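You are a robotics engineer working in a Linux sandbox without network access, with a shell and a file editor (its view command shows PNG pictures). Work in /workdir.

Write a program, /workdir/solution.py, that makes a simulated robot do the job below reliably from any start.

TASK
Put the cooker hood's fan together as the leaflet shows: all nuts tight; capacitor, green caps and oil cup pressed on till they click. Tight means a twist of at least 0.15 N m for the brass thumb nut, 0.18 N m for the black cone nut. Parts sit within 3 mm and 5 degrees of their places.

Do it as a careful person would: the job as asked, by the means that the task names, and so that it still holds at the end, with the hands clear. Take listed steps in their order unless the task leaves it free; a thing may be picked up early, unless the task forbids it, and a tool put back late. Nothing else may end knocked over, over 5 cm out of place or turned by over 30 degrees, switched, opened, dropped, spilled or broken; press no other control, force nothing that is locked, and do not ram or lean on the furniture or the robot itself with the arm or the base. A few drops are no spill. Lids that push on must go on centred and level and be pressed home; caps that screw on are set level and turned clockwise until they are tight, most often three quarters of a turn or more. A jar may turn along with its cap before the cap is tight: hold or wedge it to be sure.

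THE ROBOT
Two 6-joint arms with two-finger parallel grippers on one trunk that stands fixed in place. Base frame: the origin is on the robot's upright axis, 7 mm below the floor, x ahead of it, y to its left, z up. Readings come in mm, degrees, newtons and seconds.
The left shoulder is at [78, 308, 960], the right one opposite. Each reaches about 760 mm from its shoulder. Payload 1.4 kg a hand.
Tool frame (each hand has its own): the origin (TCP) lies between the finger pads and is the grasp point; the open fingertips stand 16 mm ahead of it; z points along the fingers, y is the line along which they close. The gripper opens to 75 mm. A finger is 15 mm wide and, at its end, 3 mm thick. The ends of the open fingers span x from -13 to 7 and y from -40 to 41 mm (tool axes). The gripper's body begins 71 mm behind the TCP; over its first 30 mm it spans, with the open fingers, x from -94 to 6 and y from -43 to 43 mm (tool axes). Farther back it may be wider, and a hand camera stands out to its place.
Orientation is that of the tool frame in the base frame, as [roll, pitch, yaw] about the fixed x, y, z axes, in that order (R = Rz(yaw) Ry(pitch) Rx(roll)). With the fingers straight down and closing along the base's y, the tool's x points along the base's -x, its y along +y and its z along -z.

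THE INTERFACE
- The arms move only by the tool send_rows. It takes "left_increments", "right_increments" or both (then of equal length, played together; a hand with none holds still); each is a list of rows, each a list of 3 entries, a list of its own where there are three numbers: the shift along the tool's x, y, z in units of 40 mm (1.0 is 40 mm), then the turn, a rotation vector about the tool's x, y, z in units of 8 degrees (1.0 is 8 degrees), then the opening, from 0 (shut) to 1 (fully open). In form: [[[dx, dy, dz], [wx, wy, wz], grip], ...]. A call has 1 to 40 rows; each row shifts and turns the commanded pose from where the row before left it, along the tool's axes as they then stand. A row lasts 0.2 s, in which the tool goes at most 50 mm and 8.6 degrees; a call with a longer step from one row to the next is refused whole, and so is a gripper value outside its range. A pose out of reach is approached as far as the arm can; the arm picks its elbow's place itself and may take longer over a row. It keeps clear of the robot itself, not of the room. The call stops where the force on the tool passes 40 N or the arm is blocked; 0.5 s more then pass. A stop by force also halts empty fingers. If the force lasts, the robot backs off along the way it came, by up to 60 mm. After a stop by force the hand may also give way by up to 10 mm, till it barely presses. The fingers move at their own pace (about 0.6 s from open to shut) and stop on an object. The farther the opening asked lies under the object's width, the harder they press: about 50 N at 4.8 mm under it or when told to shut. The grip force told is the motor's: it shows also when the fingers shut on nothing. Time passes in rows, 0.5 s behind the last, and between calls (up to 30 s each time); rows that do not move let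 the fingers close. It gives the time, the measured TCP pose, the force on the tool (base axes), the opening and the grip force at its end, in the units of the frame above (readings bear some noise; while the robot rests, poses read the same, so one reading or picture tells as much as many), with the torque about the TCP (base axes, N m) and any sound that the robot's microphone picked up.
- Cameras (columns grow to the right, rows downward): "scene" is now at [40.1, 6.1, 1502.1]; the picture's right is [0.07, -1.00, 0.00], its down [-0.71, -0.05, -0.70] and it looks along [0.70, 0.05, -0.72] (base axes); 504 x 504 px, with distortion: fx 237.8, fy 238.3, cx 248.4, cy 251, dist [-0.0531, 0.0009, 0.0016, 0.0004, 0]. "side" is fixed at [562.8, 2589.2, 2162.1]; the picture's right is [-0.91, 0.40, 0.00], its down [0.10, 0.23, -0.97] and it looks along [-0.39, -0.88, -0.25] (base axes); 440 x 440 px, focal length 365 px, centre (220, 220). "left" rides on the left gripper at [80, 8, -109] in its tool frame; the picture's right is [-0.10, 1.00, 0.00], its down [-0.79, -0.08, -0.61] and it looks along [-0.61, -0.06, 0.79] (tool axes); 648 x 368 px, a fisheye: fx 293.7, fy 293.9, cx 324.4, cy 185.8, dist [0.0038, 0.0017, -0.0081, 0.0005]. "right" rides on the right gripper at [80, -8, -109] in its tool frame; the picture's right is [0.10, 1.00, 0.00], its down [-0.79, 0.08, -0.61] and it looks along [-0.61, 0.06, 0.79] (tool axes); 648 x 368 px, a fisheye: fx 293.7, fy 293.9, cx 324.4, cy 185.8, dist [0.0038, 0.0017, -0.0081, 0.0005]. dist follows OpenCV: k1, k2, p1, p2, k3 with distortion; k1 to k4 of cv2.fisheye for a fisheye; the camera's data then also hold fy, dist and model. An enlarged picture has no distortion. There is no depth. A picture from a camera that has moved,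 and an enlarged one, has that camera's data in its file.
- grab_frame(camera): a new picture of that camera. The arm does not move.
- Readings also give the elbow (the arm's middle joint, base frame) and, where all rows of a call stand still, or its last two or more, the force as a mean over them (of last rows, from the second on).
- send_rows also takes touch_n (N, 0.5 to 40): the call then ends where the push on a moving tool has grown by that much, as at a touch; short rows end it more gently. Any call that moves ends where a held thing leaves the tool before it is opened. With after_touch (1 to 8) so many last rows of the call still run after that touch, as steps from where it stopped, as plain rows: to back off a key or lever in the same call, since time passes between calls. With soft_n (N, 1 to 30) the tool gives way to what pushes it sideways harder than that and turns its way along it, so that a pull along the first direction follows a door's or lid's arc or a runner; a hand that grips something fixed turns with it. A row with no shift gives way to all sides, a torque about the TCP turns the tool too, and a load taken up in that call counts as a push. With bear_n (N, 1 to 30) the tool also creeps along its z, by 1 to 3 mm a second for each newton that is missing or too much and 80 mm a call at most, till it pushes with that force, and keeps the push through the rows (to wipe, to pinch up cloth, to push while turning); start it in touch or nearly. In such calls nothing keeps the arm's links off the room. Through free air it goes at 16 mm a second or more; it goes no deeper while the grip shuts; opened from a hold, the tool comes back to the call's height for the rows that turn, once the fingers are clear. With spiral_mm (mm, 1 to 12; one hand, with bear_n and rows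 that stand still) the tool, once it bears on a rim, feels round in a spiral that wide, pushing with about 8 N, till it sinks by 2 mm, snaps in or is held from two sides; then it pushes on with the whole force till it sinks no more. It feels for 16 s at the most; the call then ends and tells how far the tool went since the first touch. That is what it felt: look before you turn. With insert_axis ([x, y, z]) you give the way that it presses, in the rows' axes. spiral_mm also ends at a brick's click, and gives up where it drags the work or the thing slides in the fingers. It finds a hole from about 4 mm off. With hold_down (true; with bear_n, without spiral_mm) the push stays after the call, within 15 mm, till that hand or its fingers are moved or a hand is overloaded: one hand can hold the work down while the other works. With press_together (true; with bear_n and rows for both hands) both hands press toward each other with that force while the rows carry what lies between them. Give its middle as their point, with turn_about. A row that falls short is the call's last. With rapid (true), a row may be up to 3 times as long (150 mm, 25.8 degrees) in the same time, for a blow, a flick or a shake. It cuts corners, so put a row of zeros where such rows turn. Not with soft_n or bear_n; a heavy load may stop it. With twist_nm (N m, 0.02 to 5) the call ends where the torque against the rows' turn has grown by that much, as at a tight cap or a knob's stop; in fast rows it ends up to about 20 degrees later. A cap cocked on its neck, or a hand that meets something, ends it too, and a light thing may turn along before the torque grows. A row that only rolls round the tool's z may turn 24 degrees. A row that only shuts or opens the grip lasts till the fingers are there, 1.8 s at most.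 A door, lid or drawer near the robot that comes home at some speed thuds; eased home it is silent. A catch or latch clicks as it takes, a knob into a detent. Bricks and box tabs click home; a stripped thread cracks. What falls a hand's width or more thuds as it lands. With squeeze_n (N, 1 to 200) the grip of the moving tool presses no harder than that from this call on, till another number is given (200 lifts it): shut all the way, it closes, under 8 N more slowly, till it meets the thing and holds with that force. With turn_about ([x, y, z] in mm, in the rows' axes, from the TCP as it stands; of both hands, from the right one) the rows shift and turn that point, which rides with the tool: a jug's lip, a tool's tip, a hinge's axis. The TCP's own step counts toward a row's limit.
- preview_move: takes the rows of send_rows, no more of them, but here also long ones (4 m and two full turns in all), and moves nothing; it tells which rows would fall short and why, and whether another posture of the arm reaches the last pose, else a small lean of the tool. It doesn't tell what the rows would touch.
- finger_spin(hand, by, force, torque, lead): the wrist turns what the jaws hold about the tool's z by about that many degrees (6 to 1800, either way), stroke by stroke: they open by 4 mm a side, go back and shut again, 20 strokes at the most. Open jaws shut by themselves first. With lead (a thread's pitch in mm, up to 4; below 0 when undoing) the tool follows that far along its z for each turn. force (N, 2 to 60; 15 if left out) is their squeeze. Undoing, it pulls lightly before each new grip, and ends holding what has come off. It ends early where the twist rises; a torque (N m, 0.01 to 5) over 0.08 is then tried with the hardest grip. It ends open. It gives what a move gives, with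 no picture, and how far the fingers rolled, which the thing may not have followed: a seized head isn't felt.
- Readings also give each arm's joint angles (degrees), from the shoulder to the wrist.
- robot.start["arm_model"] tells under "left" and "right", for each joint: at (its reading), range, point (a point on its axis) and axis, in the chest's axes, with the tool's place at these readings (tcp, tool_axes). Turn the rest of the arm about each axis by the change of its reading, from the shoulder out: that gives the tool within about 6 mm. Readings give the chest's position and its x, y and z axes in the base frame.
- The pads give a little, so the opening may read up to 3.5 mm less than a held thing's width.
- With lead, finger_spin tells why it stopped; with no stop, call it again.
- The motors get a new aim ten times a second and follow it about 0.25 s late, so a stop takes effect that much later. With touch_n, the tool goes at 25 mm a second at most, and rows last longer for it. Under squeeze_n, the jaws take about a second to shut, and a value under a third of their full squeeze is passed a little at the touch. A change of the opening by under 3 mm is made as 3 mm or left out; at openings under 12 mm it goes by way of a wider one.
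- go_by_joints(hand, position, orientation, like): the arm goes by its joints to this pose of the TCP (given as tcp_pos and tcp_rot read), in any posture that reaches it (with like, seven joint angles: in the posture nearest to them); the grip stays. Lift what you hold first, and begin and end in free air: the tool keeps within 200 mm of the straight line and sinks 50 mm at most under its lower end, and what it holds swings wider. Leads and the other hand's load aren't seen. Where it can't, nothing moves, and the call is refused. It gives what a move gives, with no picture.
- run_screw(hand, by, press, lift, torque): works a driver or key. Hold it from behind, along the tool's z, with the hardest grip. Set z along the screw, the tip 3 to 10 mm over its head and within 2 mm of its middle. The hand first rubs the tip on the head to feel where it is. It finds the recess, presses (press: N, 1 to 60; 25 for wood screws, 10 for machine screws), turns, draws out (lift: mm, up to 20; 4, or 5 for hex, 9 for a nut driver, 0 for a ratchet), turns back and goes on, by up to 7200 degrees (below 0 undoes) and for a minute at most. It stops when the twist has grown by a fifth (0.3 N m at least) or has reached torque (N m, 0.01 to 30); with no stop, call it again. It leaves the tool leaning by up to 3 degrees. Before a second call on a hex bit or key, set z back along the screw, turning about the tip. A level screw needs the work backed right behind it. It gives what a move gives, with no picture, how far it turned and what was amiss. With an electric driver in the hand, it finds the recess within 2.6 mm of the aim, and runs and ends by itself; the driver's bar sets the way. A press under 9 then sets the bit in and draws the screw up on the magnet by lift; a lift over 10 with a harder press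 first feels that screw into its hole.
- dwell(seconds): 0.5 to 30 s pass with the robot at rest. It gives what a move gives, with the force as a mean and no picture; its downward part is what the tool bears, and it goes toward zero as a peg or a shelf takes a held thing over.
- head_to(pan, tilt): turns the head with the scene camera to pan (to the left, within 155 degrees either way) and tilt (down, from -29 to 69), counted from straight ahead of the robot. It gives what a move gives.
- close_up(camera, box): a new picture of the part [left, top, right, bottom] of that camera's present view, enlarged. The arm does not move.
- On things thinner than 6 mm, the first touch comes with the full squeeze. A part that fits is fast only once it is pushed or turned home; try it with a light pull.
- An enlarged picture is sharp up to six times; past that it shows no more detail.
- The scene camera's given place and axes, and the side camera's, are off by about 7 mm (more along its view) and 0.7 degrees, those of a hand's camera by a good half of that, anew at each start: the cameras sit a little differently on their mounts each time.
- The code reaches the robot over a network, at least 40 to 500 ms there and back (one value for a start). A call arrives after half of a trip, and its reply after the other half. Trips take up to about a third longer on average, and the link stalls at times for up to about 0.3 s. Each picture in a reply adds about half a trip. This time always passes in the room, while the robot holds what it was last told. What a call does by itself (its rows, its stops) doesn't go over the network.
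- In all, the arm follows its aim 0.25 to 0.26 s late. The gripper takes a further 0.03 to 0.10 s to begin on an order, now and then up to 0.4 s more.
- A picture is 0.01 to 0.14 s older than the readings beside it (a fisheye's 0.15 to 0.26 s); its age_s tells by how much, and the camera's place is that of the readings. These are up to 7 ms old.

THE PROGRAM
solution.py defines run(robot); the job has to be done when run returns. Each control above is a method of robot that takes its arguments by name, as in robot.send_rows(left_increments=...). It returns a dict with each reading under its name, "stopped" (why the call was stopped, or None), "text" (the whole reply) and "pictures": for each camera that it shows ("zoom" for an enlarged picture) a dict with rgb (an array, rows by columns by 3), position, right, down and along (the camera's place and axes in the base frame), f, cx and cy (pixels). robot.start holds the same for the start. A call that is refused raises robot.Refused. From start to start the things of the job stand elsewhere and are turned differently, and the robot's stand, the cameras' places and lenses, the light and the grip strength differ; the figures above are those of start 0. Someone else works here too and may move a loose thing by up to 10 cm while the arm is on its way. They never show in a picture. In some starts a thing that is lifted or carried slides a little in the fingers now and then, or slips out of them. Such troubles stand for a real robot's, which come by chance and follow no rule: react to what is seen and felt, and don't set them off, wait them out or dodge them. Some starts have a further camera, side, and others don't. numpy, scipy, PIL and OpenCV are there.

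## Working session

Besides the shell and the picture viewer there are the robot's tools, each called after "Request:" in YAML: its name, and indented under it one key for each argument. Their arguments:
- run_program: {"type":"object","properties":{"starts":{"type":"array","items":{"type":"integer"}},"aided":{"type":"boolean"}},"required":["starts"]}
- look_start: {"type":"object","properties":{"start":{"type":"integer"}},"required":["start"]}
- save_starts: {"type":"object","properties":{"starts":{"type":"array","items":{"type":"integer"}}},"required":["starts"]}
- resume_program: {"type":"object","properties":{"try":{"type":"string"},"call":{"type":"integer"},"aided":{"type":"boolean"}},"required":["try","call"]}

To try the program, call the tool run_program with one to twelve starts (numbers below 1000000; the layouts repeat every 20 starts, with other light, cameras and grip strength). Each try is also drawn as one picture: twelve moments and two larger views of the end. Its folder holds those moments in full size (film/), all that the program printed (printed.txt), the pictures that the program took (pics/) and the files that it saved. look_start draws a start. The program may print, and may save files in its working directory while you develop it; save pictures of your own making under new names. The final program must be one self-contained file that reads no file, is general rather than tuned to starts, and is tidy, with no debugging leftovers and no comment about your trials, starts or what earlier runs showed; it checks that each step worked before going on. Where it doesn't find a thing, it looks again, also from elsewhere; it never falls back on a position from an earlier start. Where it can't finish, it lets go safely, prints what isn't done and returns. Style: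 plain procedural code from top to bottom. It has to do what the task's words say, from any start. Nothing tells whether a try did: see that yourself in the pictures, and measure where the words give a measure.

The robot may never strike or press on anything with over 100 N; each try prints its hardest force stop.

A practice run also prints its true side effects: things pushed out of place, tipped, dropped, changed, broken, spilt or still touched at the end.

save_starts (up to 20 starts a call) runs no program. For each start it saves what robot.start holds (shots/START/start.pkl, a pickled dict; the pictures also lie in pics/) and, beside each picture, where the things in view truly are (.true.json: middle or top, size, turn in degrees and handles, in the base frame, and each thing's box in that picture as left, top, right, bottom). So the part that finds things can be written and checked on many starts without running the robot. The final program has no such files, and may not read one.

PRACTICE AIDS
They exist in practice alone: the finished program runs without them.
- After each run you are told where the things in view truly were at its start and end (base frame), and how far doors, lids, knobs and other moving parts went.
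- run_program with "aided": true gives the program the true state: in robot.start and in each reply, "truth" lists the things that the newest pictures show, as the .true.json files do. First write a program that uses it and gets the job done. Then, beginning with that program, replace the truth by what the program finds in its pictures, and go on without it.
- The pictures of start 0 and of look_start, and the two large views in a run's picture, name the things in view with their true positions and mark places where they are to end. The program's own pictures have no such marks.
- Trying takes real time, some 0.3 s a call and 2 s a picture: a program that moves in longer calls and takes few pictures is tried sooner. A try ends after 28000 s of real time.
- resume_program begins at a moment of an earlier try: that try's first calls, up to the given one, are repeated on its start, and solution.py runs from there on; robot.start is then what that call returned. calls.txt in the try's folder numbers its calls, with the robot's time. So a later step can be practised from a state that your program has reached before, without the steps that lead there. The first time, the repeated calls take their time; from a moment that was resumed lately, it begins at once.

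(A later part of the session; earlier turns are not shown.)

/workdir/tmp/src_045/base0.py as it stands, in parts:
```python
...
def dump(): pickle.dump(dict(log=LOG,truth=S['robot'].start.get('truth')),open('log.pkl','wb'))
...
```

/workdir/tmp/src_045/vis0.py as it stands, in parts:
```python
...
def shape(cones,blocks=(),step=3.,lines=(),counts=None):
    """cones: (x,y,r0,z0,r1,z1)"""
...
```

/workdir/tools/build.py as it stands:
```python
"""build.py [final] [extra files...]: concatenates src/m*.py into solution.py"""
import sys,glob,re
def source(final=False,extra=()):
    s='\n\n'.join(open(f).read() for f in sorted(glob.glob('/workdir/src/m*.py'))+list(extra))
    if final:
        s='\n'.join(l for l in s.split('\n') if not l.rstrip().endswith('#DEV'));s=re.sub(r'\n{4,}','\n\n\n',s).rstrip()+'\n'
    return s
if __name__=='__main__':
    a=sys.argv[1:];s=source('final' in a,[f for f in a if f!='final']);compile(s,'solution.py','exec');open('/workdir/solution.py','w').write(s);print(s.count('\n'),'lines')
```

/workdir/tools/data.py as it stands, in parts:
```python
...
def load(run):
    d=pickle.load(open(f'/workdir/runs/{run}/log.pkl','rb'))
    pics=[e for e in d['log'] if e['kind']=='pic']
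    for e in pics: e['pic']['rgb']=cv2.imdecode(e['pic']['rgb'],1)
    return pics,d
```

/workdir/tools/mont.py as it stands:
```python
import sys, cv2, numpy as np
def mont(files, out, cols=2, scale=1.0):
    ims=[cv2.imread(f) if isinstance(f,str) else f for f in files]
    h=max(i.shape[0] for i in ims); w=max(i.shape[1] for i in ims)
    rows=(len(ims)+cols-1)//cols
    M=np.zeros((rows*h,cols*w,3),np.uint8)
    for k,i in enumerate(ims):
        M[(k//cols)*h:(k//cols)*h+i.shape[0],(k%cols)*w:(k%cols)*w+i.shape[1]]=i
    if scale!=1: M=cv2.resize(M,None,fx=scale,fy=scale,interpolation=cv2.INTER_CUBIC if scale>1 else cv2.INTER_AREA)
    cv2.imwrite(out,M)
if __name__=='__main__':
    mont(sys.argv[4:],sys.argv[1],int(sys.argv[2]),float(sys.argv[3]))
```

```bash
cd /workdir && cd runs/045_start156 && python3 ../../tools/mont.py /workdir/tmp/m.jpg 4 0.6 v258.jpg v268.jpg v289.jpg v294.jpg ../045_start147/v143.jpg ../045_start147/v150.jpg ../045_start147/v151.jpg ../045_start147/v152.jpg; grep "candidate spacer" log.txt | sed -E 's/ +/ /g' | head -20; awk '($2+0>=286 && $2+0<=345 || $2+0>=436 && $2+0<=475)' ../045_start147/log.txt | grep -v -E "nudge" | sed -E 's/ +/ /g' | cut -c1-130 | head -70
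```

```text
 204 99 candidate spacer [ 752. -154. 755.] 0.23 0.43 90.31
 204 99 candidate spacer [ 756. -108. 755.] 0.22 0.52 22.29
 204 99 candidate spacer [760. -76. 755.] 0.22 0.64 38.43
2131 991 candidate spacer [582. -74. 755.] 0.32 0.56 89.88
2131 991 candidate spacer [ 712. -134. 755.] 0.28 0.59 33.57
2131 991 candidate spacer [ 750. -152. 755.] 0.27 0.49 90.1
2190 1024 candidate spacer [ 750. -154. 755.] 0.36 0.55 90.03
2190 1024 candidate spacer [760. -58. 755.] 0.31 0.51 30.72
2190 1024 candidate spacer [590. 750. 755.] 0.24 0.0 0.0
2210 1034 candidate spacer [770. 538. 755.] 0.33 0.63 12.97
2210 1034 candidate spacer [ 754. -152. 755.] 0.28 0.46 103.48
2210 1034 candidate spacer [ 770. -448. 755.] 0.26 0.91 15.57
2228 1044 candidate spacer [ 754. -304. 755.] 0.25 0.38 33.23
2228 1044 candidate spacer [ 756. -322. 755.] 0.22 0.47 29.45
2228 1044 candidate spacer [ 708. -274. 755.] 0.19 0.81 90.02
2247 1054 candidate spacer [762. -68. 755.] 0.24 0.51 27.86
2247 1054 candidate spacer [ 752. -154. 755.] 0.23 0.55 27.67
2247 1054 candidate spacer [778. 78. 755.] 0.2 0.68 34.71
 457 286 inspect rubber mount left 97 0.88 0.27 [ 0.74 -0.15 1.13]
 457 286 PLAN rubber mount (np.float64(15.125390226212975), 'left', (15, 30, 0), 45) {'left': np.float64(0.061877936787699), 'righ
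 457 286 PICK left rubber mount (15, 30, 0) [468.5 279.62 757.7 ]
 461 288 sight part 98 0.93 [-0.5 -0.07 0.76 0.13 0.01 1.46]
 464 291 sight part 99 0.85 [ 0.09 -0.03 -0.09 -0.02 0.1 1.51]
 464 291 at grasp [ 0.28 -0.34 0.35 0.51 0.39 1.59]
 467 292 closed rubber mount 17.1 20
 467 293 load 100 0.77 [ 0.06 -0.08 -0.47 -0.04 1.29 0.02]
 469 294 STATE held294 cpu 62.47
 472 296 assembly 101 0.34 [-4.48 -5.64 0.52 0.14 0.03 -0.11]
 472 296 SET DOWN left [459.78 250.87 757.09] 0.0
 476 298 load 102 0.81 [-0.31 -0.03 0.37 0.04 -0.17 -0.02]
 480 301 down 1.98
 487 305 assembly 103 0.26 [-3.81 -5.66 0.26 -0.22 -0.07 0.46]
 487 306 find plate 104 0.63
 495 308 inspect rubber mount left 105 0.84 0.29 [-0.01 -0.34 -1.85]
 495 308 PLAN rubber mount (np.float64(2.1514422334932126), 'left', (300, 12, 0), -240) {'left': np.float64(0.1024601369788277), '
 495 308 PICK left rubber mount (300, 12, 0) [458.63 248.71 757.23]
 498 310 sight part 106 0.92 [-0.42 0.46 0.87 -0.12 -0.09 -1.72]
 507 316 sight part 107 0.89 [-0.32 -0.43 -0.26 -0.02 0.11 -2.36]
 514 320 at grasp [ -1.22 2.1 -25.65 1.51 0.45 -2.6 ]
 519 323 inspect housing left 108 0.19 11.55 [-3.06 3.55 5.34]
 531 329 candidate housing [604. 190. 853.] 0.27 0.65 0.31
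 537 331 inspect rubber mount left 112 0.75 0.19 [ 1.51 -0.66 -0.58]
 537 331 PLAN rubber mount (np.float64(2.036942750816207), 'left', (45, 12, 0), 15) {'left': np.float64(0.1024601369788277), 'righ
 537 331 PICK left rubber mount (45, 12, 0) [459.4 248.09 757.27]
 541 333 sight part 113 0.94 [-1.11 1.45 0.53 0.18 -0.12 1.09]
 545 336 sight part 114 0.83 [ 0.48 -0.19 0.13 -0.04 0. 0.02]
 549 340 at grasp [-0.57 -0.31 -0.4 0.43 0.32 -0.07]
 552 341 closed rubber mount 18.5 20
 552 342 load 115 0.68 [ 0.14 -0.04 0.1 -0.24 0.29 0.05]
 554 343 STATE held343 cpu 78.61
 559 344 REPLY left ['stopped in row 17 (left hand): the held thing left the tool; the commanded pose is now the measured one']
 560 345 BUMP left [ 2.46 -2.47 4.22 -0.5 -0.91 -0.04]
 560 345 LOST rubber mount 0.0 18.5
 729 437 at grasp [ 0.59 -3.72 0.42 0.91 0.29 1.62]
 732 438 closed rubber mount 17.1 20
 732 439 load 142 0.56 [-5.71 0.2 6.99 0.64 -7.33 -0.14]
 734 440 STATE held440 cpu 103.28
 740 442 assembly 143 0.78 [ 5.44 6.24 1.37 0.37 -0.15 0.53]
 740 443 assembly 144 0.75 [ 0.42 -0.22 -0.16 -0.04 0.04 0. ]
 740 443 load 144 0.58 [ 2.94 -0.03 -3.88 0.04 -0.43 -0.05]
 744 446 assembly 145 0.75 [ 1.87 1.95 1.33 -0. -0.11 -0.08]
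 744 446 load 145 0.62 [ 0.6 0. -0.57 -0.08 3.16 0.02]
 758 456 assembly 146 0.78 [ 0.71 -0.71 2.06 0.23 -0.13 0.21]
 758 457 assembly 147 0.61 [ 0.02 0.44 0.27 0.14 -0.03 -0.01]
 758 457 load 147 0.6 [ 0.08 0.04 -0.2 0.02 -0.22 -0. ]
 758 457 lined up 0 2.22 [-0.83 -2.53 -8.01 3.06 1.87 0.02]
 762 462 assembly 148 0.8 [ 0.24 -0.63 -0.27 -0.1 0.06 -0. ]
 762 462 load 148 0.61 [ 0.08 0.01 -0.07 -0.08 0.39 0.01]
 762 462 lined up 1 0.67 [-1.4 -2.04 -6.56 3.36 2.27 0.02]
 767 468 assembly 149 0.83 [-0.66 0.26 0.15 0.01 0.03 0.02]
 767 468 load 149 0.62 [-0.06 0. 0.03 -0.09 -0.4 0.01]
 767 468 lined up 2 0.67 [-1.57 -0.56 -4. 3.48 2.33 0.02]
 770 471 assembly 150 0.77 [-0.28 -0.12 -0.04 0.01 -0.02 0.01]
 770 471 load 150 0.61 [ 0.05 0.01 -0.07 -0.04 0.11 0. ]
 770 471 lined up 3 0.24 [-1.26 -0.97 -4.19 3.43 2.04 0.02]
 772 473 assembly 151 0.86 [-0.32 -0.74 -0.72 -0.31 -0. 0.02]
 772 473 load 151 0.61 [-0.04 -0.01 -0.11 0.01 -0.24 -0. ]
 772 473 WIGGLE [ 6.63 -2.86 4.78 3.8 1.03 0.01]
 777 475 assembly 152 0.87 [-0.53 -0.22 -0.4 -0.22 0.1 -0.01]
 777 475 load 152 0.62 [ 0.26 0. -0.33 0.16 1.98 -0.02]
 777 475 LANDED rubber mount 152 [ 6.69 -3.33 5.61 5.9 1.58 -0.01] [ 0.8 -1.4 8. ]
```

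View /workdir/tmp/m.jpg

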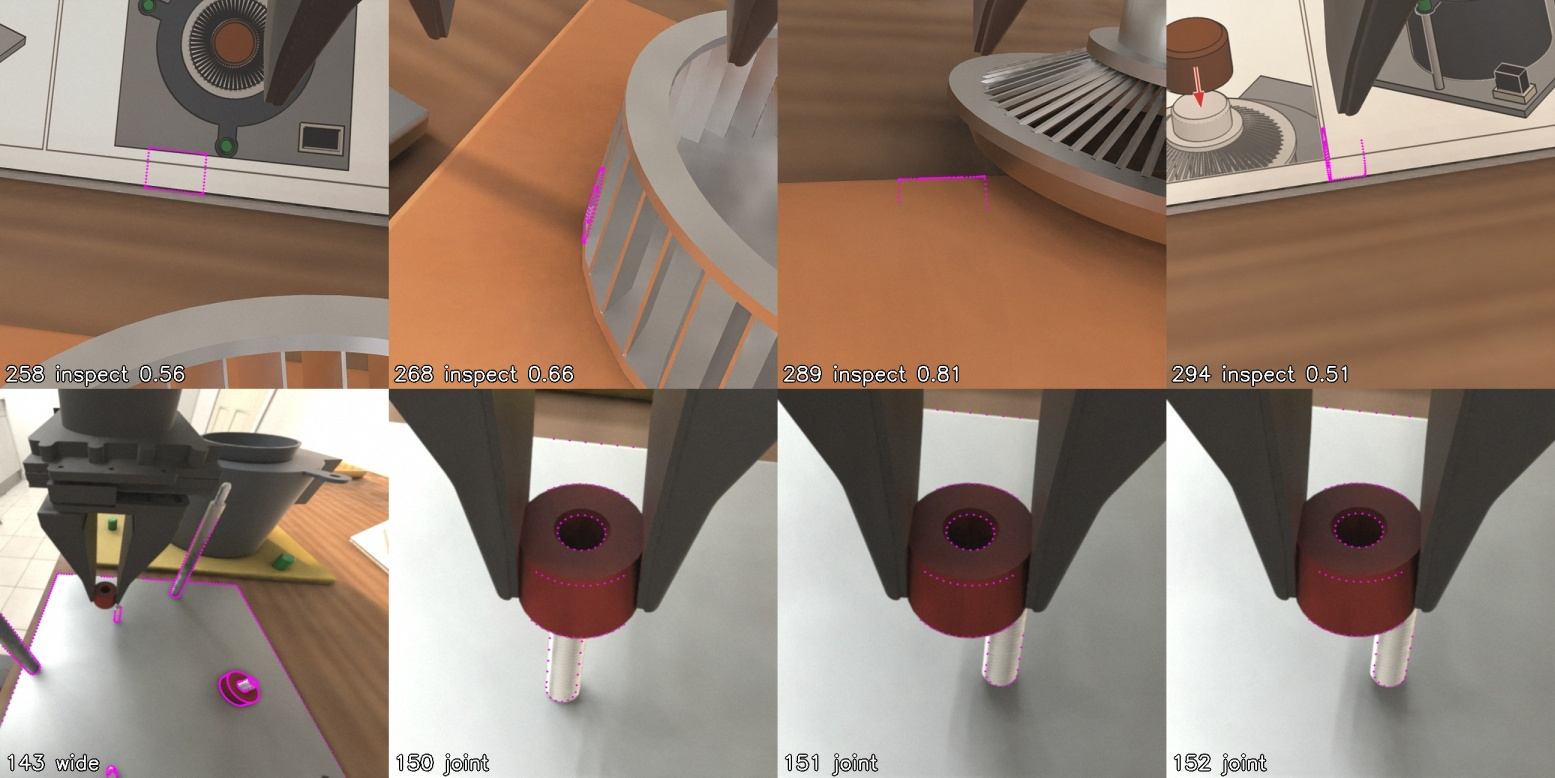

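```bash
cd /workdir && sed -n 1,105p src/m2_shapes.py; grep -H -E "inspect (rubber mount|spacer)" runs/034*/log.txt runs/038*/log.txt runs/045*/log.txt | sed -E 's/ +/ /g; s/log.txt: [0-9]+ [0-9]+ inspect/ /; s/rubber mount/mount/' | awk '$5>0.6{print $1,$2,$4,$5,$6}' > tmp/ends.txt; awk '$5>60{printf "%s %s %s; ", substr($1,6),$2,$3}' tmp/ends.txt; wc -l tmp/ends.txt
```

```text
# ------------------------------------------------------------------ shapes

def circle(radius, step):
    count = max(8, int(2 * math.pi * radius / step))
    angles = (np.arange(count) + 0.37) * 2 * math.pi / count
    return np.c_[np.cos(angles), np.sin(angles), np.zeros(count)]


def spaced(a, b, step):
    a, b = np.array(a, float), np.array(b, float)
    count = max(1, round(length(b - a) / step))
    return a + ((np.arange(count) + 0.5) / count)[:, None] * (b - a)


def box_corners(box):
    return np.array(list(itertools.product(*zip(*box))))


def make_shape(lathes, blocks=(), step=1.0):
    """A solid of turned pieces (centre, profile of radius and height) and blocks (low, high, yaw).

    It holds its creases and walls, which cameras see, and a skin of points for the
    hands to keep clear of.
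    """
    cones, creases, tangents, walls, skin = [], [], [], [], []
    for (x, y), profile in lathes:
        profile = np.array(profile, float)
        for i, (radius, z) in enumerate(profile):
            ends = i in (0, len(profile) - 1)
            sharp = ends or angle_between(profile[i] - profile[i - 1], profile[i + 1] - profile[i]) > 32
            if radius and sharp and not (i and np.array_equal(profile[i], profile[0])):
                ring = circle(radius, min(step, radius / 2.5))
                creases.append(ring * radius + (x, y, z))
                tangents.append(np.cross(UP, ring) * 2 * math.pi * radius / len(ring))
            skin.append(circle(radius, step + 3) * radius + (x, y, z))
        for a, b in zip(profile, profile[1:]):
            cones.append((x, y, *a, *b))
            skin += [circle(r, 2 * step + 4) * r + (x, y, z) for r, z in spaced(a, b, 2 * step + 4)]
            if a[1] != b[1]:
                levels = spaced(a, b, step)
                walls += [(x, y, r, z, (b[0] - a[0]) / (b[1] - a[1]), abs(b[1] - a[1]) / len(levels))
                          for r, z in levels]
    blocks = [(np.array(low), np.array(high), rot_z(yaw)) for low, high, yaw in blocks]
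    for low, high, turn in blocks:
        for a, b in itertools.combinations(box_corners((low, high)), 2):
            if np.count_nonzero(a - b) == 1:
                line = spaced(a, b, step) @ turn.T
                beside = line[:, None] + box_corners(0.05 * np.outer((-1, 1), a == b)) @ turn.T
                filled = np.any([((lo < beside @ r) & (beside @ r < hi)).all(axis=2) for lo, hi, r in blocks], axis=0)
                creases.append(line[filled.sum(axis=1) % 4 > 0])
                tangents.append(np.tile(turn @ (b - a) / len(line), (len(creases[-1]), 1)))
                skin.append(np.vstack([a, b, spaced(a, b, step + 3)]) @ turn.T)
    skin = np.vstack(skin)
    centre = np.array([0, 0, skin[:, 2].max() / 2])
    return {'cones': np.reshape(cones, (-1, 6)), 'walls': np.reshape(walls, (-1, 6)), 'blocks': blocks,
            'creases': np.vstack(creases), 'tangents': np.vstack(tangents), 'skin': skin,
            'centre': centre, 'height': skin[:, 2].max(), 'girth': np.hypot(*skin.T[:2]).max(),
            'size': np.linalg.norm(skin - centre, axis=1).max()}


def tube(inner, outer, bottom, top):
    return [(inner, bottom), (outer, bottom), (outer, top), (inner, top), (inner, bottom)]


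AXIS = (0.0, 0.0)
STUD_ANGLES, POST_ANGLES = (90, 210, 330), (20, 160, 270)
STUDS = [tuple(62 * rot_z(angle)[:2, 0]) for angle in STUD_ANGLES]
POSTS = [tuple(100 * rot_z(angle)[:2, 0]) for angle in POST_ANGLES]
PLATE_SLAB = np.array([115.55, 110.6, 11.4])
MAT_HEIGHT = 10.0

SHAPES = {
    'plate': make_shape(
        [(post, [(4.95, 12), (4.95, 117.7), (2.9, 117.7), (2.9, 130.6), (2, 131.6), (0, 131.6)]) for post in POSTS]
        + [(stud, [(2.65, 12), (2.65, 36.6), (1.9, 37.6), (0, 37.6)]) for stud in STUDS],
        [((-115.55, -110.6, 4.8), PLATE_SLAB, 0),
         ((69.4, -98.5, 12.6), (110, -94.45, 22.5), 0), ((69.4, -75.55, 12.6), (110, -71.5, 22.5), 0),
         ((69.4, -98.5, 12.6), (73.35, -71.5, 22.5), 0), ((106.05, -98.5, 12.6), (110, -71.5, 22.5), 0)], 3.5),
    'capacitor': make_shape([], [((-16, -9, 0), (16, 9, 34), 0)], 1.5),
    'rubber mount': make_shape([(AXIS, tube(3.5, 10, 0, 12))]),
    'motor': make_shape(
        [(AXIS, [(0, 0), (26, 0), (26, 31), (4, 31), (4, 65), (3, 65), (3, 72), (2, 73), (0, 73)])]
        + [(stud, tube(3.8, 11, 0, 4)) for stud in STUDS],
        [((15, -9, 0), (56, 9, 4), angle) for angle in STUD_ANGLES], 2),
    'thumb nut': make_shape(
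        [(AXIS, [(3.35, 0), (7, 0), (7, 7), (11.1, 7), (11.1, 17.3), (10.6, 18), (3.35, 18), (3.35, 0)])]),
    'spacer': make_shape([(AXIS, tube(4.4, 9, 0, 12))]),
    'impeller': make_shape(
        [(AXIS, [(4.4, 0), (64, 0), (64, 3), (12, 3), (12, 18), (4.4, 18), (4.4, 0)]),
         (AXIS, [(64, 3), (64, 42), (54, 42)])], step=2.5),
    'cone nut': make_shape(
        [(AXIS, [(0, 14), (4, 14), (4, 0), (13.95, 0.5), (13.95, 14.9)]),
         (AXIS, [(13.85, 14.9), (10.35, 23.7), (9.55, 24.8), (3.25, 29.6), (2.25, 30), (0, 30)])]),
    'housing': make_shape(
        [(AXIS, [(78, 104), (78, 0), (81, 0), (81, 108), (53, 108), (53, 122), (50, 122), (50, 105)])]
        + [(post, tube(3.9, 11.1, 105, 108)) for post in POSTS],
        [((-27.9, 75, 61), (27.9, 114.3, 104.4), 0)]
        + [((80, -9, 105.2), (93, 9, 107.4), angle) for angle in POST_ANGLES], 3),
    'green cap': make_shape([(AXIS, [(0, 12), (3.4, 12), (3.4, 0), (8, 0), (8, 16), (6, 18), (0, 18)])]),
    'grease guard': make_shape(
        [(AXIS, [(47.5, 0), (48.5, 8.5), (55, 8.5), (55, 11.5), (44.8, 11.5), (24.5, 23.9), (24.5, 27.5),
                 (17.9, 27.5), (17.9, 40.9), (17.5, 42), (0, 42)])], step=2.5),
    'oil cup': make_shape(
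        [(AXIS, [(0, 26), (18.5, 26), (18.5, 0), (23, 0), (23, 26), (20, 29), (0, 29)])], step=1.5),
}
034_start101/log.txt:1375 610 spacer; 034_start103/ mount 101; 034_start105/log.txt:2262 1027 spacer; 034_start110/log.txt:2071 839 spacer; 034_start113/ mount 113; 034_start113/ mount 118; 034_start113/ mount 123; 034_start113/log.txt:1713 833 spacer; 034_start114/log.txt:1562 790 spacer; 038_start122/log.txt:1959 949 spacer; 038_start124/log.txt:1513 701 spacer; 038_start126/log.txt:1844 730 spacer; 038_start127/ mount 66; 038_start127/ mount 163; 038_start127/log.txt:1878 1035 spacer; 038_start127/log.txt:1915 1060 spacer; 038_start128/log.txt:1423 650 spacer; 038_start128/log.txt:1455 669 spacer; 038_start128/log.txt:1470 678 spacer; 038_start128/log.txt:1500 696 spacer; 038_start128/log.txt:1532 714 spacer; 038_start128/log.txt:1563 732 spacer; 038_start128/log.txt:1594 750 spacer; 038_start128/log.txt:1600 752 spacer; 038_start128/log.txt:1606 754 spacer; 038_start128/log.txt:1611 756 spacer; 038_start128/log.txt:1632 768 spacer; 038_start128/log.txt:1660 786 spacer; 038_start129/log.txt:1362 597 spacer; 038_start132/log.txt:1486 703 spacer; 038_start137/log.txt:1445 704 spacer; 045_start142/log.txt:1593 821 spacer; 045_start146/log.txt:1446 663 spacer; 045_start147/ mount 67; 045_start147/ mount 123; 045_start147/ mount 128; 045_start147/ mount 192; 045_start147/log.txt:1010 646 mount; 045_start147/log.txt:1040 662 mount; 045_start147/log.txt:1076 681 mount; 045_start148/log.txt:1769 839 spacer; 045_start151/log.txt:1810 919 spacer; 045_start152/log.txt:1593 744 spacer; 045_start153/ mount 102; 045_start153/ mount 103; 045_start153/ mount 104; 045_start153/ mount 105; 045_start153/ mount 109; 045_start153/ mount 110; 045_start153/ mount 115; 045_start153/ mount 120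; 045_start153/log.txt:1900 815 spacer; 045_start155/log.txt:1662 811 spacer; 045_start156/log.txt:2099 975 spacer; 045_start156/log.txt:2103 977 spacer; 045_start156/log.txt:2108 979 spacer; 045_start156/log.txt:2113 981 spacer; 045_start156/log.txt:2117 983 spacer; 045_start156/log.txt:2121 985 spacer; 045_start156/log.txt:2139 995 spacer; 045_start156/log.txt:2179 1018 spacer; 045_start156/log.txt:2198 1028 spacer; 045_start156/log.txt:2218 1038 spacer; 045_start156/log.txt:2236 1048 spacer; 045_start156/log.txt:2261 1059 spacer; 045_start157/log.txt:1825 900 spacer; 045_start158/log.txt:1505 749 spacer; 204 tmp/ends.txt
```

```bash
cd /workdir && cat tools/dev.py | head -40; cat > tools/u50.py <<'E'
import re,glob,pickle,cv2,numpy as np,sys
rows=[]
for f in sorted(glob.glob('/workdir/runs/0[34][458]_*/log.txt')):
    for l in open(f):
        m=re.search(r'inspect (rubber mount|spacer) (\w+) (\d+) ([\d.]+) ([\d.]+)',l)
        if m and float(m.group(4))>0.6: rows.append((f.split('/')[3],m.group(1),m.group(2),int(m.group(3)),float(m.group(4)),float(m.group(5))))
pickle.dump(rows,open('/workdir/tmp/ends.pkl','wb'))
print(len(rows),[(r[0][:3]+r[0][-4:],r[1][0],r[3],round(r[5])) for r in rows if r[5]>45])
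E
python3 tools/u50.py
```

```text
"""from dev import *  -> all of the program's modules + helpers to load runs"""
import sys,os,glob,pickle,json
sys.path.insert(0,'/workdir/tools')
from build import source
from mont import mont
open('/workdir/tmp/sol_dev.py','w').write(source())
exec(compile(source(),'/workdir/tmp/sol_dev.py','exec'),globals())
DEV['save']=False; DEV['log']=sys.stdout
def load_view(run,n):
    v=pickle.load(open('/workdir/runs/%s/view%03d.pkl'%(run,n),'rb'))
    v['rgb']=cv2.imdecode(v['rgb'],1); v['free']=free_pixels(v,v['tool'],v['width']); return v
def load_state(run,name):
    a,w,c,*_=pickle.load(open('/workdir/runs/%s/state_%s.pkl'%(run,name),'rb'))
    ARM.clear();ARM.update(a);WORLD.clear();WORLD.update(w);DEV['calls']=c
def recalibrated(v):
    v['tool']=tool_at(v['hand'],v['q']);v['camera']=v['tool']@camera_mount(v['hand'],ARM[v['hand']]['calibration']);v['free']=free_pixels(v,v['tool'],v['width']);return v
NAMES={'fan back plate':'plate','fan motor':'motor','rubber mount':'rubber mount','white shaft spacer':'spacer','fan impeller':'impeller','fan housing':'housing','grease guard':'grease guard','brass thumb nut':'thumb nut','black cone nut':'cone nut','green push cap':'green cap','black capacitor':'capacitor','brown oil cup':'oil cup'}
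def truth(s):
    """true things of start s in the program's own frame: kind, centre, tilt, size"""
    L={}
    for f in glob.glob('/workdir/shots/%d/pics/*.true.json'%s):
        for t in json.load(open(f))['things']:L[t['name'],tuple(t['centre'])]=t
    p=[t for t in L.values() if t['name']=='fan back plate'][0]
    G=WORLD['plate']['pose']@invert(pose(rot_z(p['yaw']),[*p['centre'][:2],p['foot_top_z'][0]]))
    return [(NAMES.get(t['name'],t['name']),apply(G,t['centre']),t['tilt'],t['size']) for t in L.values()]
184 [('034t103', 'r', 101, 90), ('034t113', 'r', 113, 90), ('034t113', 'r', 118, 90), ('034t113', 'r', 123, 90), ('038t127', 'r', 66, 90), ('038t127', 'r', 163, 90), ('045t147', 'r', 67, 90), ('045t147', 'r', 123, 90), ('045t147', 'r', 128, 90), ('045t147', 'r', 192, 90), ('045t147', 'r', 203, 90), ('045t153', 'r', 102, 90), ('045t153', 'r', 103, 90), ('045t153', 'r', 104, 90), ('045t153', 'r', 105, 90), ('045t153', 'r', 109, 90), ('045t153', 'r', 110, 90), ('045t153', 'r', 115, 90), ('045t153', 'r', 120, 90), ('045t156', 's', 268, 91)]
```

```bash
cd /workdir && cat > tools/u51.py <<'E'
import pickle,cv2,numpy as np,sys,os
rows=pickle.load(open('/workdir/tmp/ends.pkl','rb'))
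def crop(r,n=150):
    f='/workdir/runs/%s/view%03d.pkl'%(r[0],r[3])
    if not os.path.exists(f):return None
    v=pickle.load(open(f,'rb'));im=cv2.imdecode(v['rgb'],1)[:,:,::-1]
    h,w=im.shape[:2];s=int(h*0.24);im=cv2.resize(im[h//2-s:h//2+s,w//2-s:w//2+s],(n,n),interpolation=cv2.INTER_AREA)
    if r[1]!='spacer': im=np.uint8(255*(im/255.)**0.65)
    im=im.copy();cv2.putText(im,'%s %d'%(r[0][-3:],r[3]),(2,12),0,0.4,(0,0,0),1);return im
sel=[r for r in rows if r[5]>45]+[r for r in rows if r[5]<45 and r[1]=='spacer']+[r for r in rows if r[5]<45 and r[1]!='spacer' and int(r[0][-3:])%20 in (3,4,7,13,14)]
ims=[i for i in map(crop,sel) if i is not None]
while len(ims)%11:ims.append(ims[0]*0)
cv2.imwrite('/workdir/tmp/m.jpg',np.vstack([np.hstack(ims[i:i+11]) for i in range(0,len(ims),11)]),[1,92])
E
python3 tools/u51.py; python3 - <<'E'
import glob,json
for s in range(20):
    L={}
    for f in glob.glob('/workdir/shots/%d/pics/*.true.json'%s):
        for t in json.load(open(f))['things']:L[t['name'],tuple(t['centre'])]=t
    print(s,[(t['name'].split()[-1],round(t['tilt'])) for t in L.values() if t['tilt']>40])
print(list(L.values())[2])
E
```

```text
0 [('cap', 90)]
1 []
2 []
3 [('mount', 90)]
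4 [('cap', 180)]
5 [('cap', 90)]
6 []
7 [('mount', 90)]
8 []
9 []
10 []
11 []
12 []
13 [('mount', 90), ('cap', 89)]
14 [('nut', 180)]
15 [('cap', 90), ('cap', 90)]
16 []
17 []
18 []
19 [('spacer', 90), ('nut', 90)]
{'name': 'rubber mount', 'centre': [378.0, 400.0, 753.0], 'size': [20.0, 20.0, 12.0], 'yaw': -87.0, 'tilt': 0, 'foot_top_z': [747.0, 759.0], 'box': [266, 166, 283, 185]}
```

View /workdir/tmp/m.jpg

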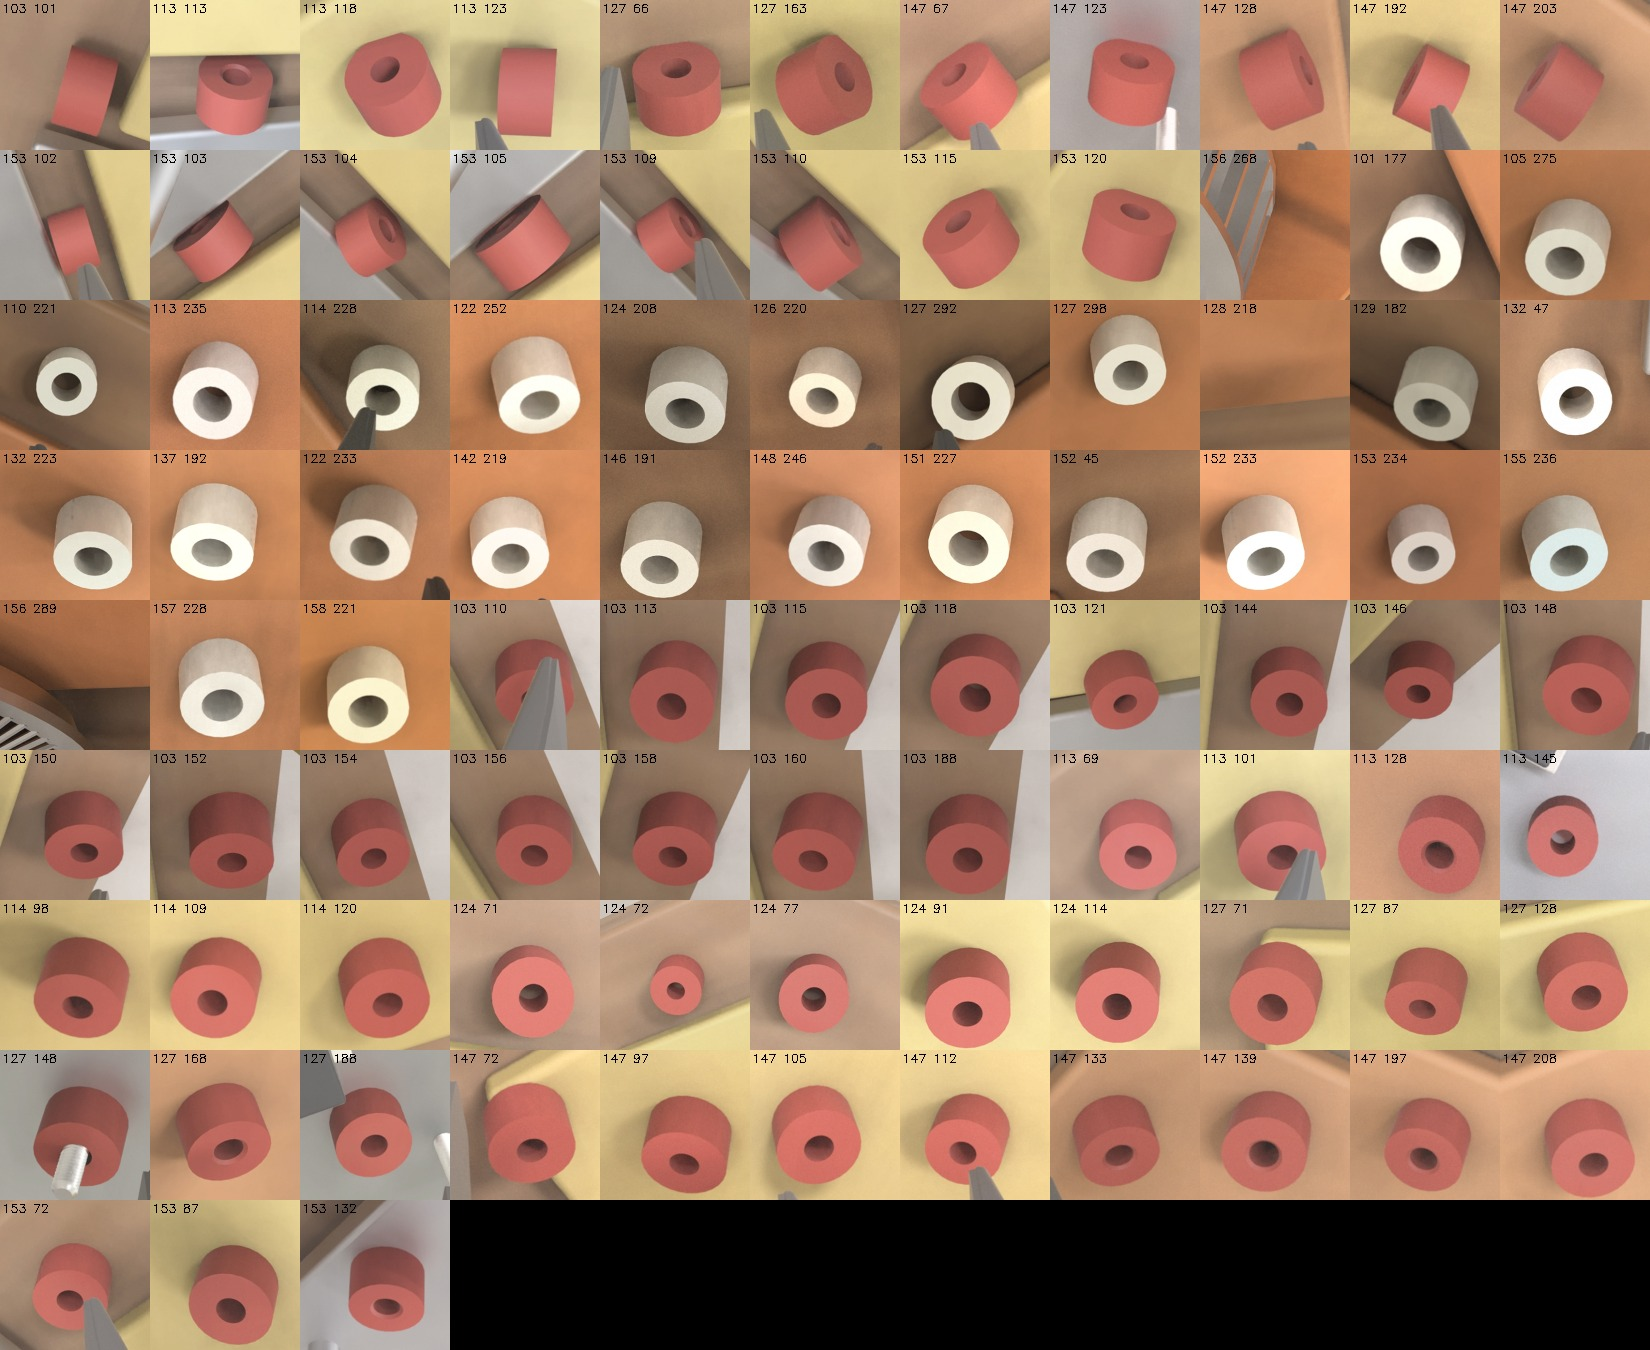

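```bash
cd /workdir && cat tools/u40.py; sed -n 1,216p src/m5_vision.py
```

```text
from dev import *
import re
def own_share(view, kind, frame, blockers):
    shape=SHAPES[kind]; eye=view['camera'][:3,3]
    pts=apply(frame, shape['centre']+0.8*(shape['skin']-shape['centre']))
    for s,at in blockers: pts=pts[~hidden_by(s,at,pts,eye)]
    px=project(view,pts); px=px[is_free(view,px)]
    if not len(px): return (0,0,0)
    c,r=(px/2).astype(int).T
    own=likeness(view,LOOKS[kind][1])[r,c]
    g=np.max([likeness(view,n)[r,c] for n in ('wood','yellow','orange')],axis=0)
    return own.mean(), (own>g).mean(), g.mean()
out=[]
for run in sys.argv[1:]:
    state='stock'
    for l in open('/workdir/runs/%s/log.txt'%run):
        m=re.search(r'STATE (\S+)',l)
        if m and not m[1].startswith('held'): state=m[1]
        m=re.search(r' inspect (.*) (left|right) (\d+) ([\d.]+) ([\d.]+)',l)
        if not m or os.environ.get('K',m[1])!=m[1]: continue
        kind,hand,n,score=m[1],m[2],int(m[3]),float(m[4])
        load_state(run,state); v=load_view(run,n)
        mid=back_project(v,np.array(v['rgb'].shape[1::-1])/2,WORLD['table']+8+SHAPES[kind]['centre'][2]*(0.55 if kind=='capacitor' else 1))
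        same=[p for p in loose(kind)]
        near=[p for p in same if length(middle_of(p)-mid)<25+SHAPES[kind]['size']/2]
        if near: mid=middle_of(min(near,key=lambda p:length(middle_of(p)-mid)))
        bl=blockers_for(hand,*same)
        f=locate(v,kind,mid,5,bl)
        print(run[-3:],kind.replace(' ','_'),n,score,'%.2f'%f['score'],'%.0f'%tilt_of(f['pose']),*['%.2f'%x for x in own_share(v,kind,f['pose'],bl)],flush=True)
# ------------------------------------------------------------------- seeing

FISHEYE_FOCAL, FISHEYE_CENTRE, FISHEYE_SIZE = 293.8, np.array([324.0, 185.0]), np.array([648, 368])


def camera_now(hand):
    return tool_now(hand) @ camera_mount(hand, ARM[hand]['calibration'])


def take_view(hand, centre, half):
    """An enlarged picture of a square of the hand camera's frame."""
    half = min(max(half, 54), 184)
    centre = np.clip(centre, half, FISHEYE_SIZE - half)
    box = [int(round(edge)) for edge in np.r_[centre - half, centre + half]]
    picture = WORLD['robot'].close_up(camera=hand, box=box)['pictures']['zoom']
    DEV['calls'] += 1  #DEV
    axes = np.array([picture['right'], picture['down'], picture['along']]).T
    q = inverse(hand, pose(axes, picture['position']) @ invert(CAMERA_MOUNT[hand]))
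    if q is not None:
        store_joints(hand, q)
    view = {'rgb': picture['rgb'], 'focal': picture['f'], 'centre': np.array([picture['cx'], picture['cy']]) - 0.5,
            'hand': hand, 'q': ARM[hand]['q'], 'camera': camera_now(hand)}
    view['free'] = free_pixels(view, tool_now(hand), ARM[hand]['width'])
    DEV['n'] += 1; view['n'] = DEV['n']; view['width'] = ARM[hand]['width']; view['tool'] = tool_now(hand)  #DEV
    pickle.dump({k: (v if k != 'rgb' else cv2.imencode('.jpg', v, [1, 96, cv2.IMWRITE_JPEG_SAMPLING_FACTOR, cv2.IMWRITE_JPEG_SAMPLING_FACTOR_444])[1]) for k, v in view.items() if k != 'free'}, open('view%03d.pkl' % DEV['n'], 'wb'))  #DEV
    return view


def photograph(hand, point, radius):
    """An enlarged picture of a ball in space."""
    seen = apply(invert(camera_now(hand)), point)
    centre = FISHEYE_CENTRE + FISHEYE_FOCAL * math.atan2(length(seen[:2]), seen[2]) * unit(seen[:2])
    return take_view(hand, centre, FISHEYE_FOCAL * math.atan(radius / length(seen)))


def project(view, points):
    seen = apply(invert(view['camera']), points)
    return seen[..., :2] / np.maximum(seen[..., 2:], 1) * view['focal'] + view['centre']


def back_project(view, pixel, height):
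    ray = view['camera'][:3, :3] @ np.r_[(pixel - view['centre']) / view['focal'], 1]
    return view['camera'][:3, 3] + ray * (height - view['camera'][2, 3]) / min(ray[2], -0.05)


def free_pixels(view, tool, width):
    """Marks what the hand's own fingers and body leave uncovered."""
    free = np.zeros(view['rgb'].shape[:2], np.uint8)
    free[2:-2, 2:-2] = 1
    border = int(view['focal'] * (0.012 if WORLD['mats'] else 0.04))
    pieces = [finger_corners(width, side)[rows] for side in (1, -1) for rows in (slice(30), slice(24, 42), slice(36, 54))]
    for corners in pieces + [box_corners(HAND_BOXES[0])]:
        hull = cv2.convexHull(project(view, apply(tool, corners)).astype(np.int32))
        cv2.fillConvexPoly(free, hull, 0)
        cv2.polylines(free, [hull], True, 0, 2 * border + 1)
    return free


def is_free(view, pixels):
    cells = np.clip(np.round(pixels).astype(int), 0, np.array(view['free'].shape[::-1]) - 1)
    return view['free'][cells[..., 1], cells[..., 0]] > 0


# Each colour's log red/green, log blue/green and log brightness, and how much each may vary.
COLOURS = {'wood': ((0.26, -0.27, 4.85), (0.05, 0.06, 0.6)), 'yellow': ((0.13, -0.51, 5.03), (0.05, 0.09, 0.5)),
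           'orange': ((0.39, -0.38, 4.97), (0.05, 0.06, 0.4)), 'grey': ((0.02, -0.04, 4.95), (0.08, 0.08, 0.7)),
           'black': ((0.0, 0.01, 4.35), (0.08, 0.08, 0.35)), 'white': ((0.04, -0.07, 5.35), (0.07, 0.07, 0.25)),
           'red': ((0.81, -0.12, 4.55), (0.15, 0.1, 0.6)), 'green': ((-0.6, -0.5, 4.65), (0.2, 0.2, 0.6)),
           'blue': ((-0.35, 0.4, 4.65), (0.2, 0.2, 0.6)), 'brass': ((0.26, -0.82, 4.45), (0.08, 0.14, 0.4)),
           'brown': ((0.44, -0.58, 4.6), (0.08, 0.1, 0.3)), 'slate': ((-0.01, 0.0, 4.4), (0.1, 0.15, 0.35))}


def colours(view):
    """The picture at half size in log colours, balanced on the table and the mats."""
    if 'colours' not in view:
        logs = np.log(cv2.resize(view['rgb'], None, fx=0.5, fy=0.5, interpolation=cv2.INTER_AREA) + np.float32(8))
        image = cv2.transform(logs, np.array([[1, -1, 0], [0, -1, 1], [1 / 3] * 3]))
        sample = image[::4, ::4][view['free'][::8, ::8] > 0]
        ground = np.array([COLOURS[name][0] for name in ('wood', 'yellow', 'orange', 'grey')])
        casts = np.array(list(itertools.product(np.arange(-0.09, 0.1, 0.03), repeat=2)))
        misses = np.linalg.norm((sample[::5, None] - ground)[None, ..., :2] - casts[:, None, None], axis=3).min(axis=2)
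        cast = casts[(np.minimum(misses, 0.06).mean(axis=1) + 0.1 * np.hypot(*casts.T)).argmin()]
        offsets = sample[:, None] - ground[:3]
        near = offsets[np.linalg.norm(offsets[..., :2] - cast, axis=2) < 0.05]
        view['colours'] = image - np.float32(np.median(near, axis=0) if len(near) > 150 else np.r_[cast, 0])
        view['cast'] = cast  #DEV
    return view['colours']


def likeness(view, colour):
    """How much each free pixel of the half-size picture is of this colour."""
    middle, sigma = np.float32(COLOURS[colour])
    misses = cv2.transform(np.square((colours(view) - middle) / sigma), np.ones((1, 3)))
    return np.exp(-0.5 * misses) * view['free'][::2, ::2]


def gradients(view):
    if 'gradients' not in view:
        image = 20 * np.sqrt(cv2.GaussianBlur(view['rgb'].astype(np.float32), (0, 0), 0.9) + 10)
        view['gradients'] = [cv2.Sobel(image, -1, 1, 0, scale=0.125), cv2.Sobel(image, -1, 0, 1, scale=0.125)]
    return view['gradients']


def edge_maps(view):
    """Edge strength in each of eight directions, at a quarter of the picture's size."""
    if 'edge_maps' not in view:
        gx, gy = gradients(view)
        xx, yy, xy = [cv2.pyrDown(cv2.transform(product, np.ones((1, 3)))) for product in (gx * gx, gy * gy, gx * gy)]
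        view['edge_maps'] = []
        for angle in np.arange(8) * math.pi / 8:
            c, s = math.cos(angle), math.sin(angle)
            power = xx * (c * c) + yy * (s * s) + xy * (2 * c * s)
            strength = power / (power + 8) * np.square(np.square(power / (xx + yy + 1e-6)))
            coarse = cv2.dilate(strength, np.ones((3, 3), np.uint8))[::2, ::2]
            view['edge_maps'].append(cv2.GaussianBlur(coarse, (0, 0), 0.7))
    return view['edge_maps']


def hidden_by(shape, frame, points, eye):
    """Which points this solid hides from the eye."""
    back = np.linalg.inv(frame)
    points, eye = apply(back, points), apply(back, eye)
    far = np.linalg.norm(eye - points, axis=1, keepdims=True)
    rays = (eye - points) / far
    near = np.linalg.norm(np.cross(shape['centre'] - points, rays), axis=1) < shape['size']
    p, d, far = points[near], rays[near], far[near]
    level = shape['cones'][:, 3] == shape['cones'][:, 5]
    with np.errstate(all='ignore'):
        x, y, r0, z0, r1, _ = shape['cones'][level].T
        t = (z0 - p[:, 2:]) / d[:, 2:]
        r = np.hypot(p[:, :1] + t * d[:, :1] - x, p[:, 1:2] + t * d[:, 1:2] - y)
        hit = ((t > 0.6) & (t < far) & ((r - r0) * (r - r1) < 0)).any(axis=1)
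        x, y, r0, z0, r1, z1 = shape['cones'][~level].T
        slope = (r1 - r0) / (z1 - z0)
        x, y, r = p[:, :1] - x, p[:, 1:2] - y, r0 + slope * (p[:, 2:] - z0) - 0.02
        a = d[:, :1] ** 2 + d[:, 1:2] ** 2 - (slope * d[:, 2:]) ** 2
        b = x * d[:, :1] + y * d[:, 1:2] - r * slope * d[:, 2:]
        root = np.sqrt(b * b - a * (x * x + y * y - r * r))
        for t in ((root - b) / a, (-root - b) / a):
            z = p[:, 2:] + t * d[:, 2:]
            hit |= ((t > 0.6) & (t < far) & ((z - z0) * (z - z1) < 0)).any(axis=1)
        for low, high, turn in shape['blocks']:
            t0, t1 = (low + 0.02 - p @ turn) / (d @ turn), (high - 0.02 - p @ turn) / (d @ turn)
            enter, leave = np.minimum(t0, t1).max(axis=1), np.maximum(t0, t1).min(axis=1)
            hit |= (leave > enter) & (leave > 0.6) & (enter < far[:, 0])
    near[near] = hit
    return near


def edges_of(shape, frame, eye):
    """Points and tangents of a solid's creases and of its silhouette from the eye."""
    eye = apply(np.linalg.inv(frame), eye)
    x, y, radius, z, slope, rise = shape['walls'].T
    cosine = (radius + slope * (eye[2] - z)) / (np.hypot(eye[0] - x, eye[1] - y) + 1e-6)
    points, tangents = [shape['creases']], [shape['tangents']]
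    for side in (1, -1):
        angle = np.arctan2(eye[1] - y, eye[0] - x) + side * np.arccos(np.clip(cosine, -1, 1))
        c, s, real = np.cos(angle), np.sin(angle), np.abs(cosine) < 1
        points.append(np.c_[x + radius * c, y + radius * s, z][real])
        tangents.append(np.c_[slope * c * rise, slope * s * rise, rise][real])
    return apply(frame, np.vstack(points)), np.vstack(tangents) @ frame[:3, :3].T


def outline(view, model, frame, blockers=()):
    """The visible edges of a model (shapes with their poses in it): points, pixels, normals, lengths."""
    eye = view['camera'][:3, 3]
    solids = [(shape, frame @ seat) for shape, seat in model]
    points, tangents = map(np.vstack, zip(*[edges_of(shape, at, eye) for shape, at in solids]))
    shown = np.flatnonzero(is_free(view, project(view, points)))
    for shape, at in list(blockers) + solids[::-1]:
        shown = shown[~hidden_by(shape, at, points[shown], eye)]
    points, pixels = points[shown], project(view, points[shown])
    along = project(view, points + 0.01 * tangents[shown]) - pixels
    lengths = np.linalg.norm(along, axis=1) + 1e-9
    return points, pixels, along[:, ::-1] * (1, -1) / lengths[:, None], 100 * lengths


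def edges_across(view, pixels, normals, reach):
    """Offsets and strengths of the picture's edges along each normal."""
    steps = np.arange(-reach - 1, reach + 2)
    where = (pixels[:, None] + steps[:, None] * normals[:, None]).astype(np.float32)
    gx, gy = [cv2.remap(gradient, where, None, cv2.INTER_LINEAR) for gradient in gradients(view)]
    power = np.square(gx * normals[:, None, :1] + gy * normals[:, None, 1:]).sum(axis=2)
    strength = power / (power + 4) * (power / ((gx * gx + gy * gy).sum(axis=2) + 1e-6)) ** 4
    size = np.sqrt(power)
    a, b, c = size[:, :-2], size[:, 1:-1], size[:, 2:]
    offsets = steps[1:-1] + np.clip(0.5 * (a - c) / np.minimum(a - 2 * b + c, -1e-6), -0.5, 0.5)
    return offsets, np.where((b >= a) & (b > c), strength[:, 1:-1], 0)


def pixel_rates(view, points):
    """How each point's pixel moves with the point."""
    axes = view['camera'][:3, :3].T
    seen = apply(invert(view['camera']), points)[..., None]
    return (axes[:2] - seen[..., :2, :] / seen[..., 2:, :] * axes[2]) * view['focal'] / seen[..., 2:, :]


def align(view, model, frame, doubt, blockers=()):
    """Slides the model's outline over the picture to where it matches best."""
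    points, pixels, normals, lengths = outline(view, model, frame, blockers)
    if len(points) < 10:
        return frame, 0.0
    rates = pixel_rates(view, points.mean(axis=0))
    scatter = rates @ doubt[:3, :3] @ rates.T + 4 * np.eye(2)
    reach = min(45, 1 + int(0.6 * math.sqrt(scatter.diagonal().max())))
    maps = [np.pad(strength, reach + 1) for strength in edge_maps(view)]
    votes = np.zeros((2 * reach + 1, 2 * reach + 1), np.float32)
    bins = np.round(np.arctan2(normals[:, 1], normals[:, 0]) * 8 / math.pi).astype(int) % 8
    for (x, y), direction in zip((np.round(pixels / 4).astype(int) + 1).tolist(), bins.tolist()):
        votes += maps[direction][y:y + 2 * reach + 1, x:x + 2 * reach + 1]
    shifts = 4.0 * (np.indices(votes.shape)[::-1].reshape(2, -1).T - reach)
    scores = votes.ravel() / len(points) - 0.008 * (shifts @ np.linalg.inv(scatter) * shifts).sum(axis=1)
    best = shifts[scores.argmax()]
    return shifted(frame, doubt[:3, :3] @ rates.T @ np.linalg.solve(scatter, best)), scores.max()
```

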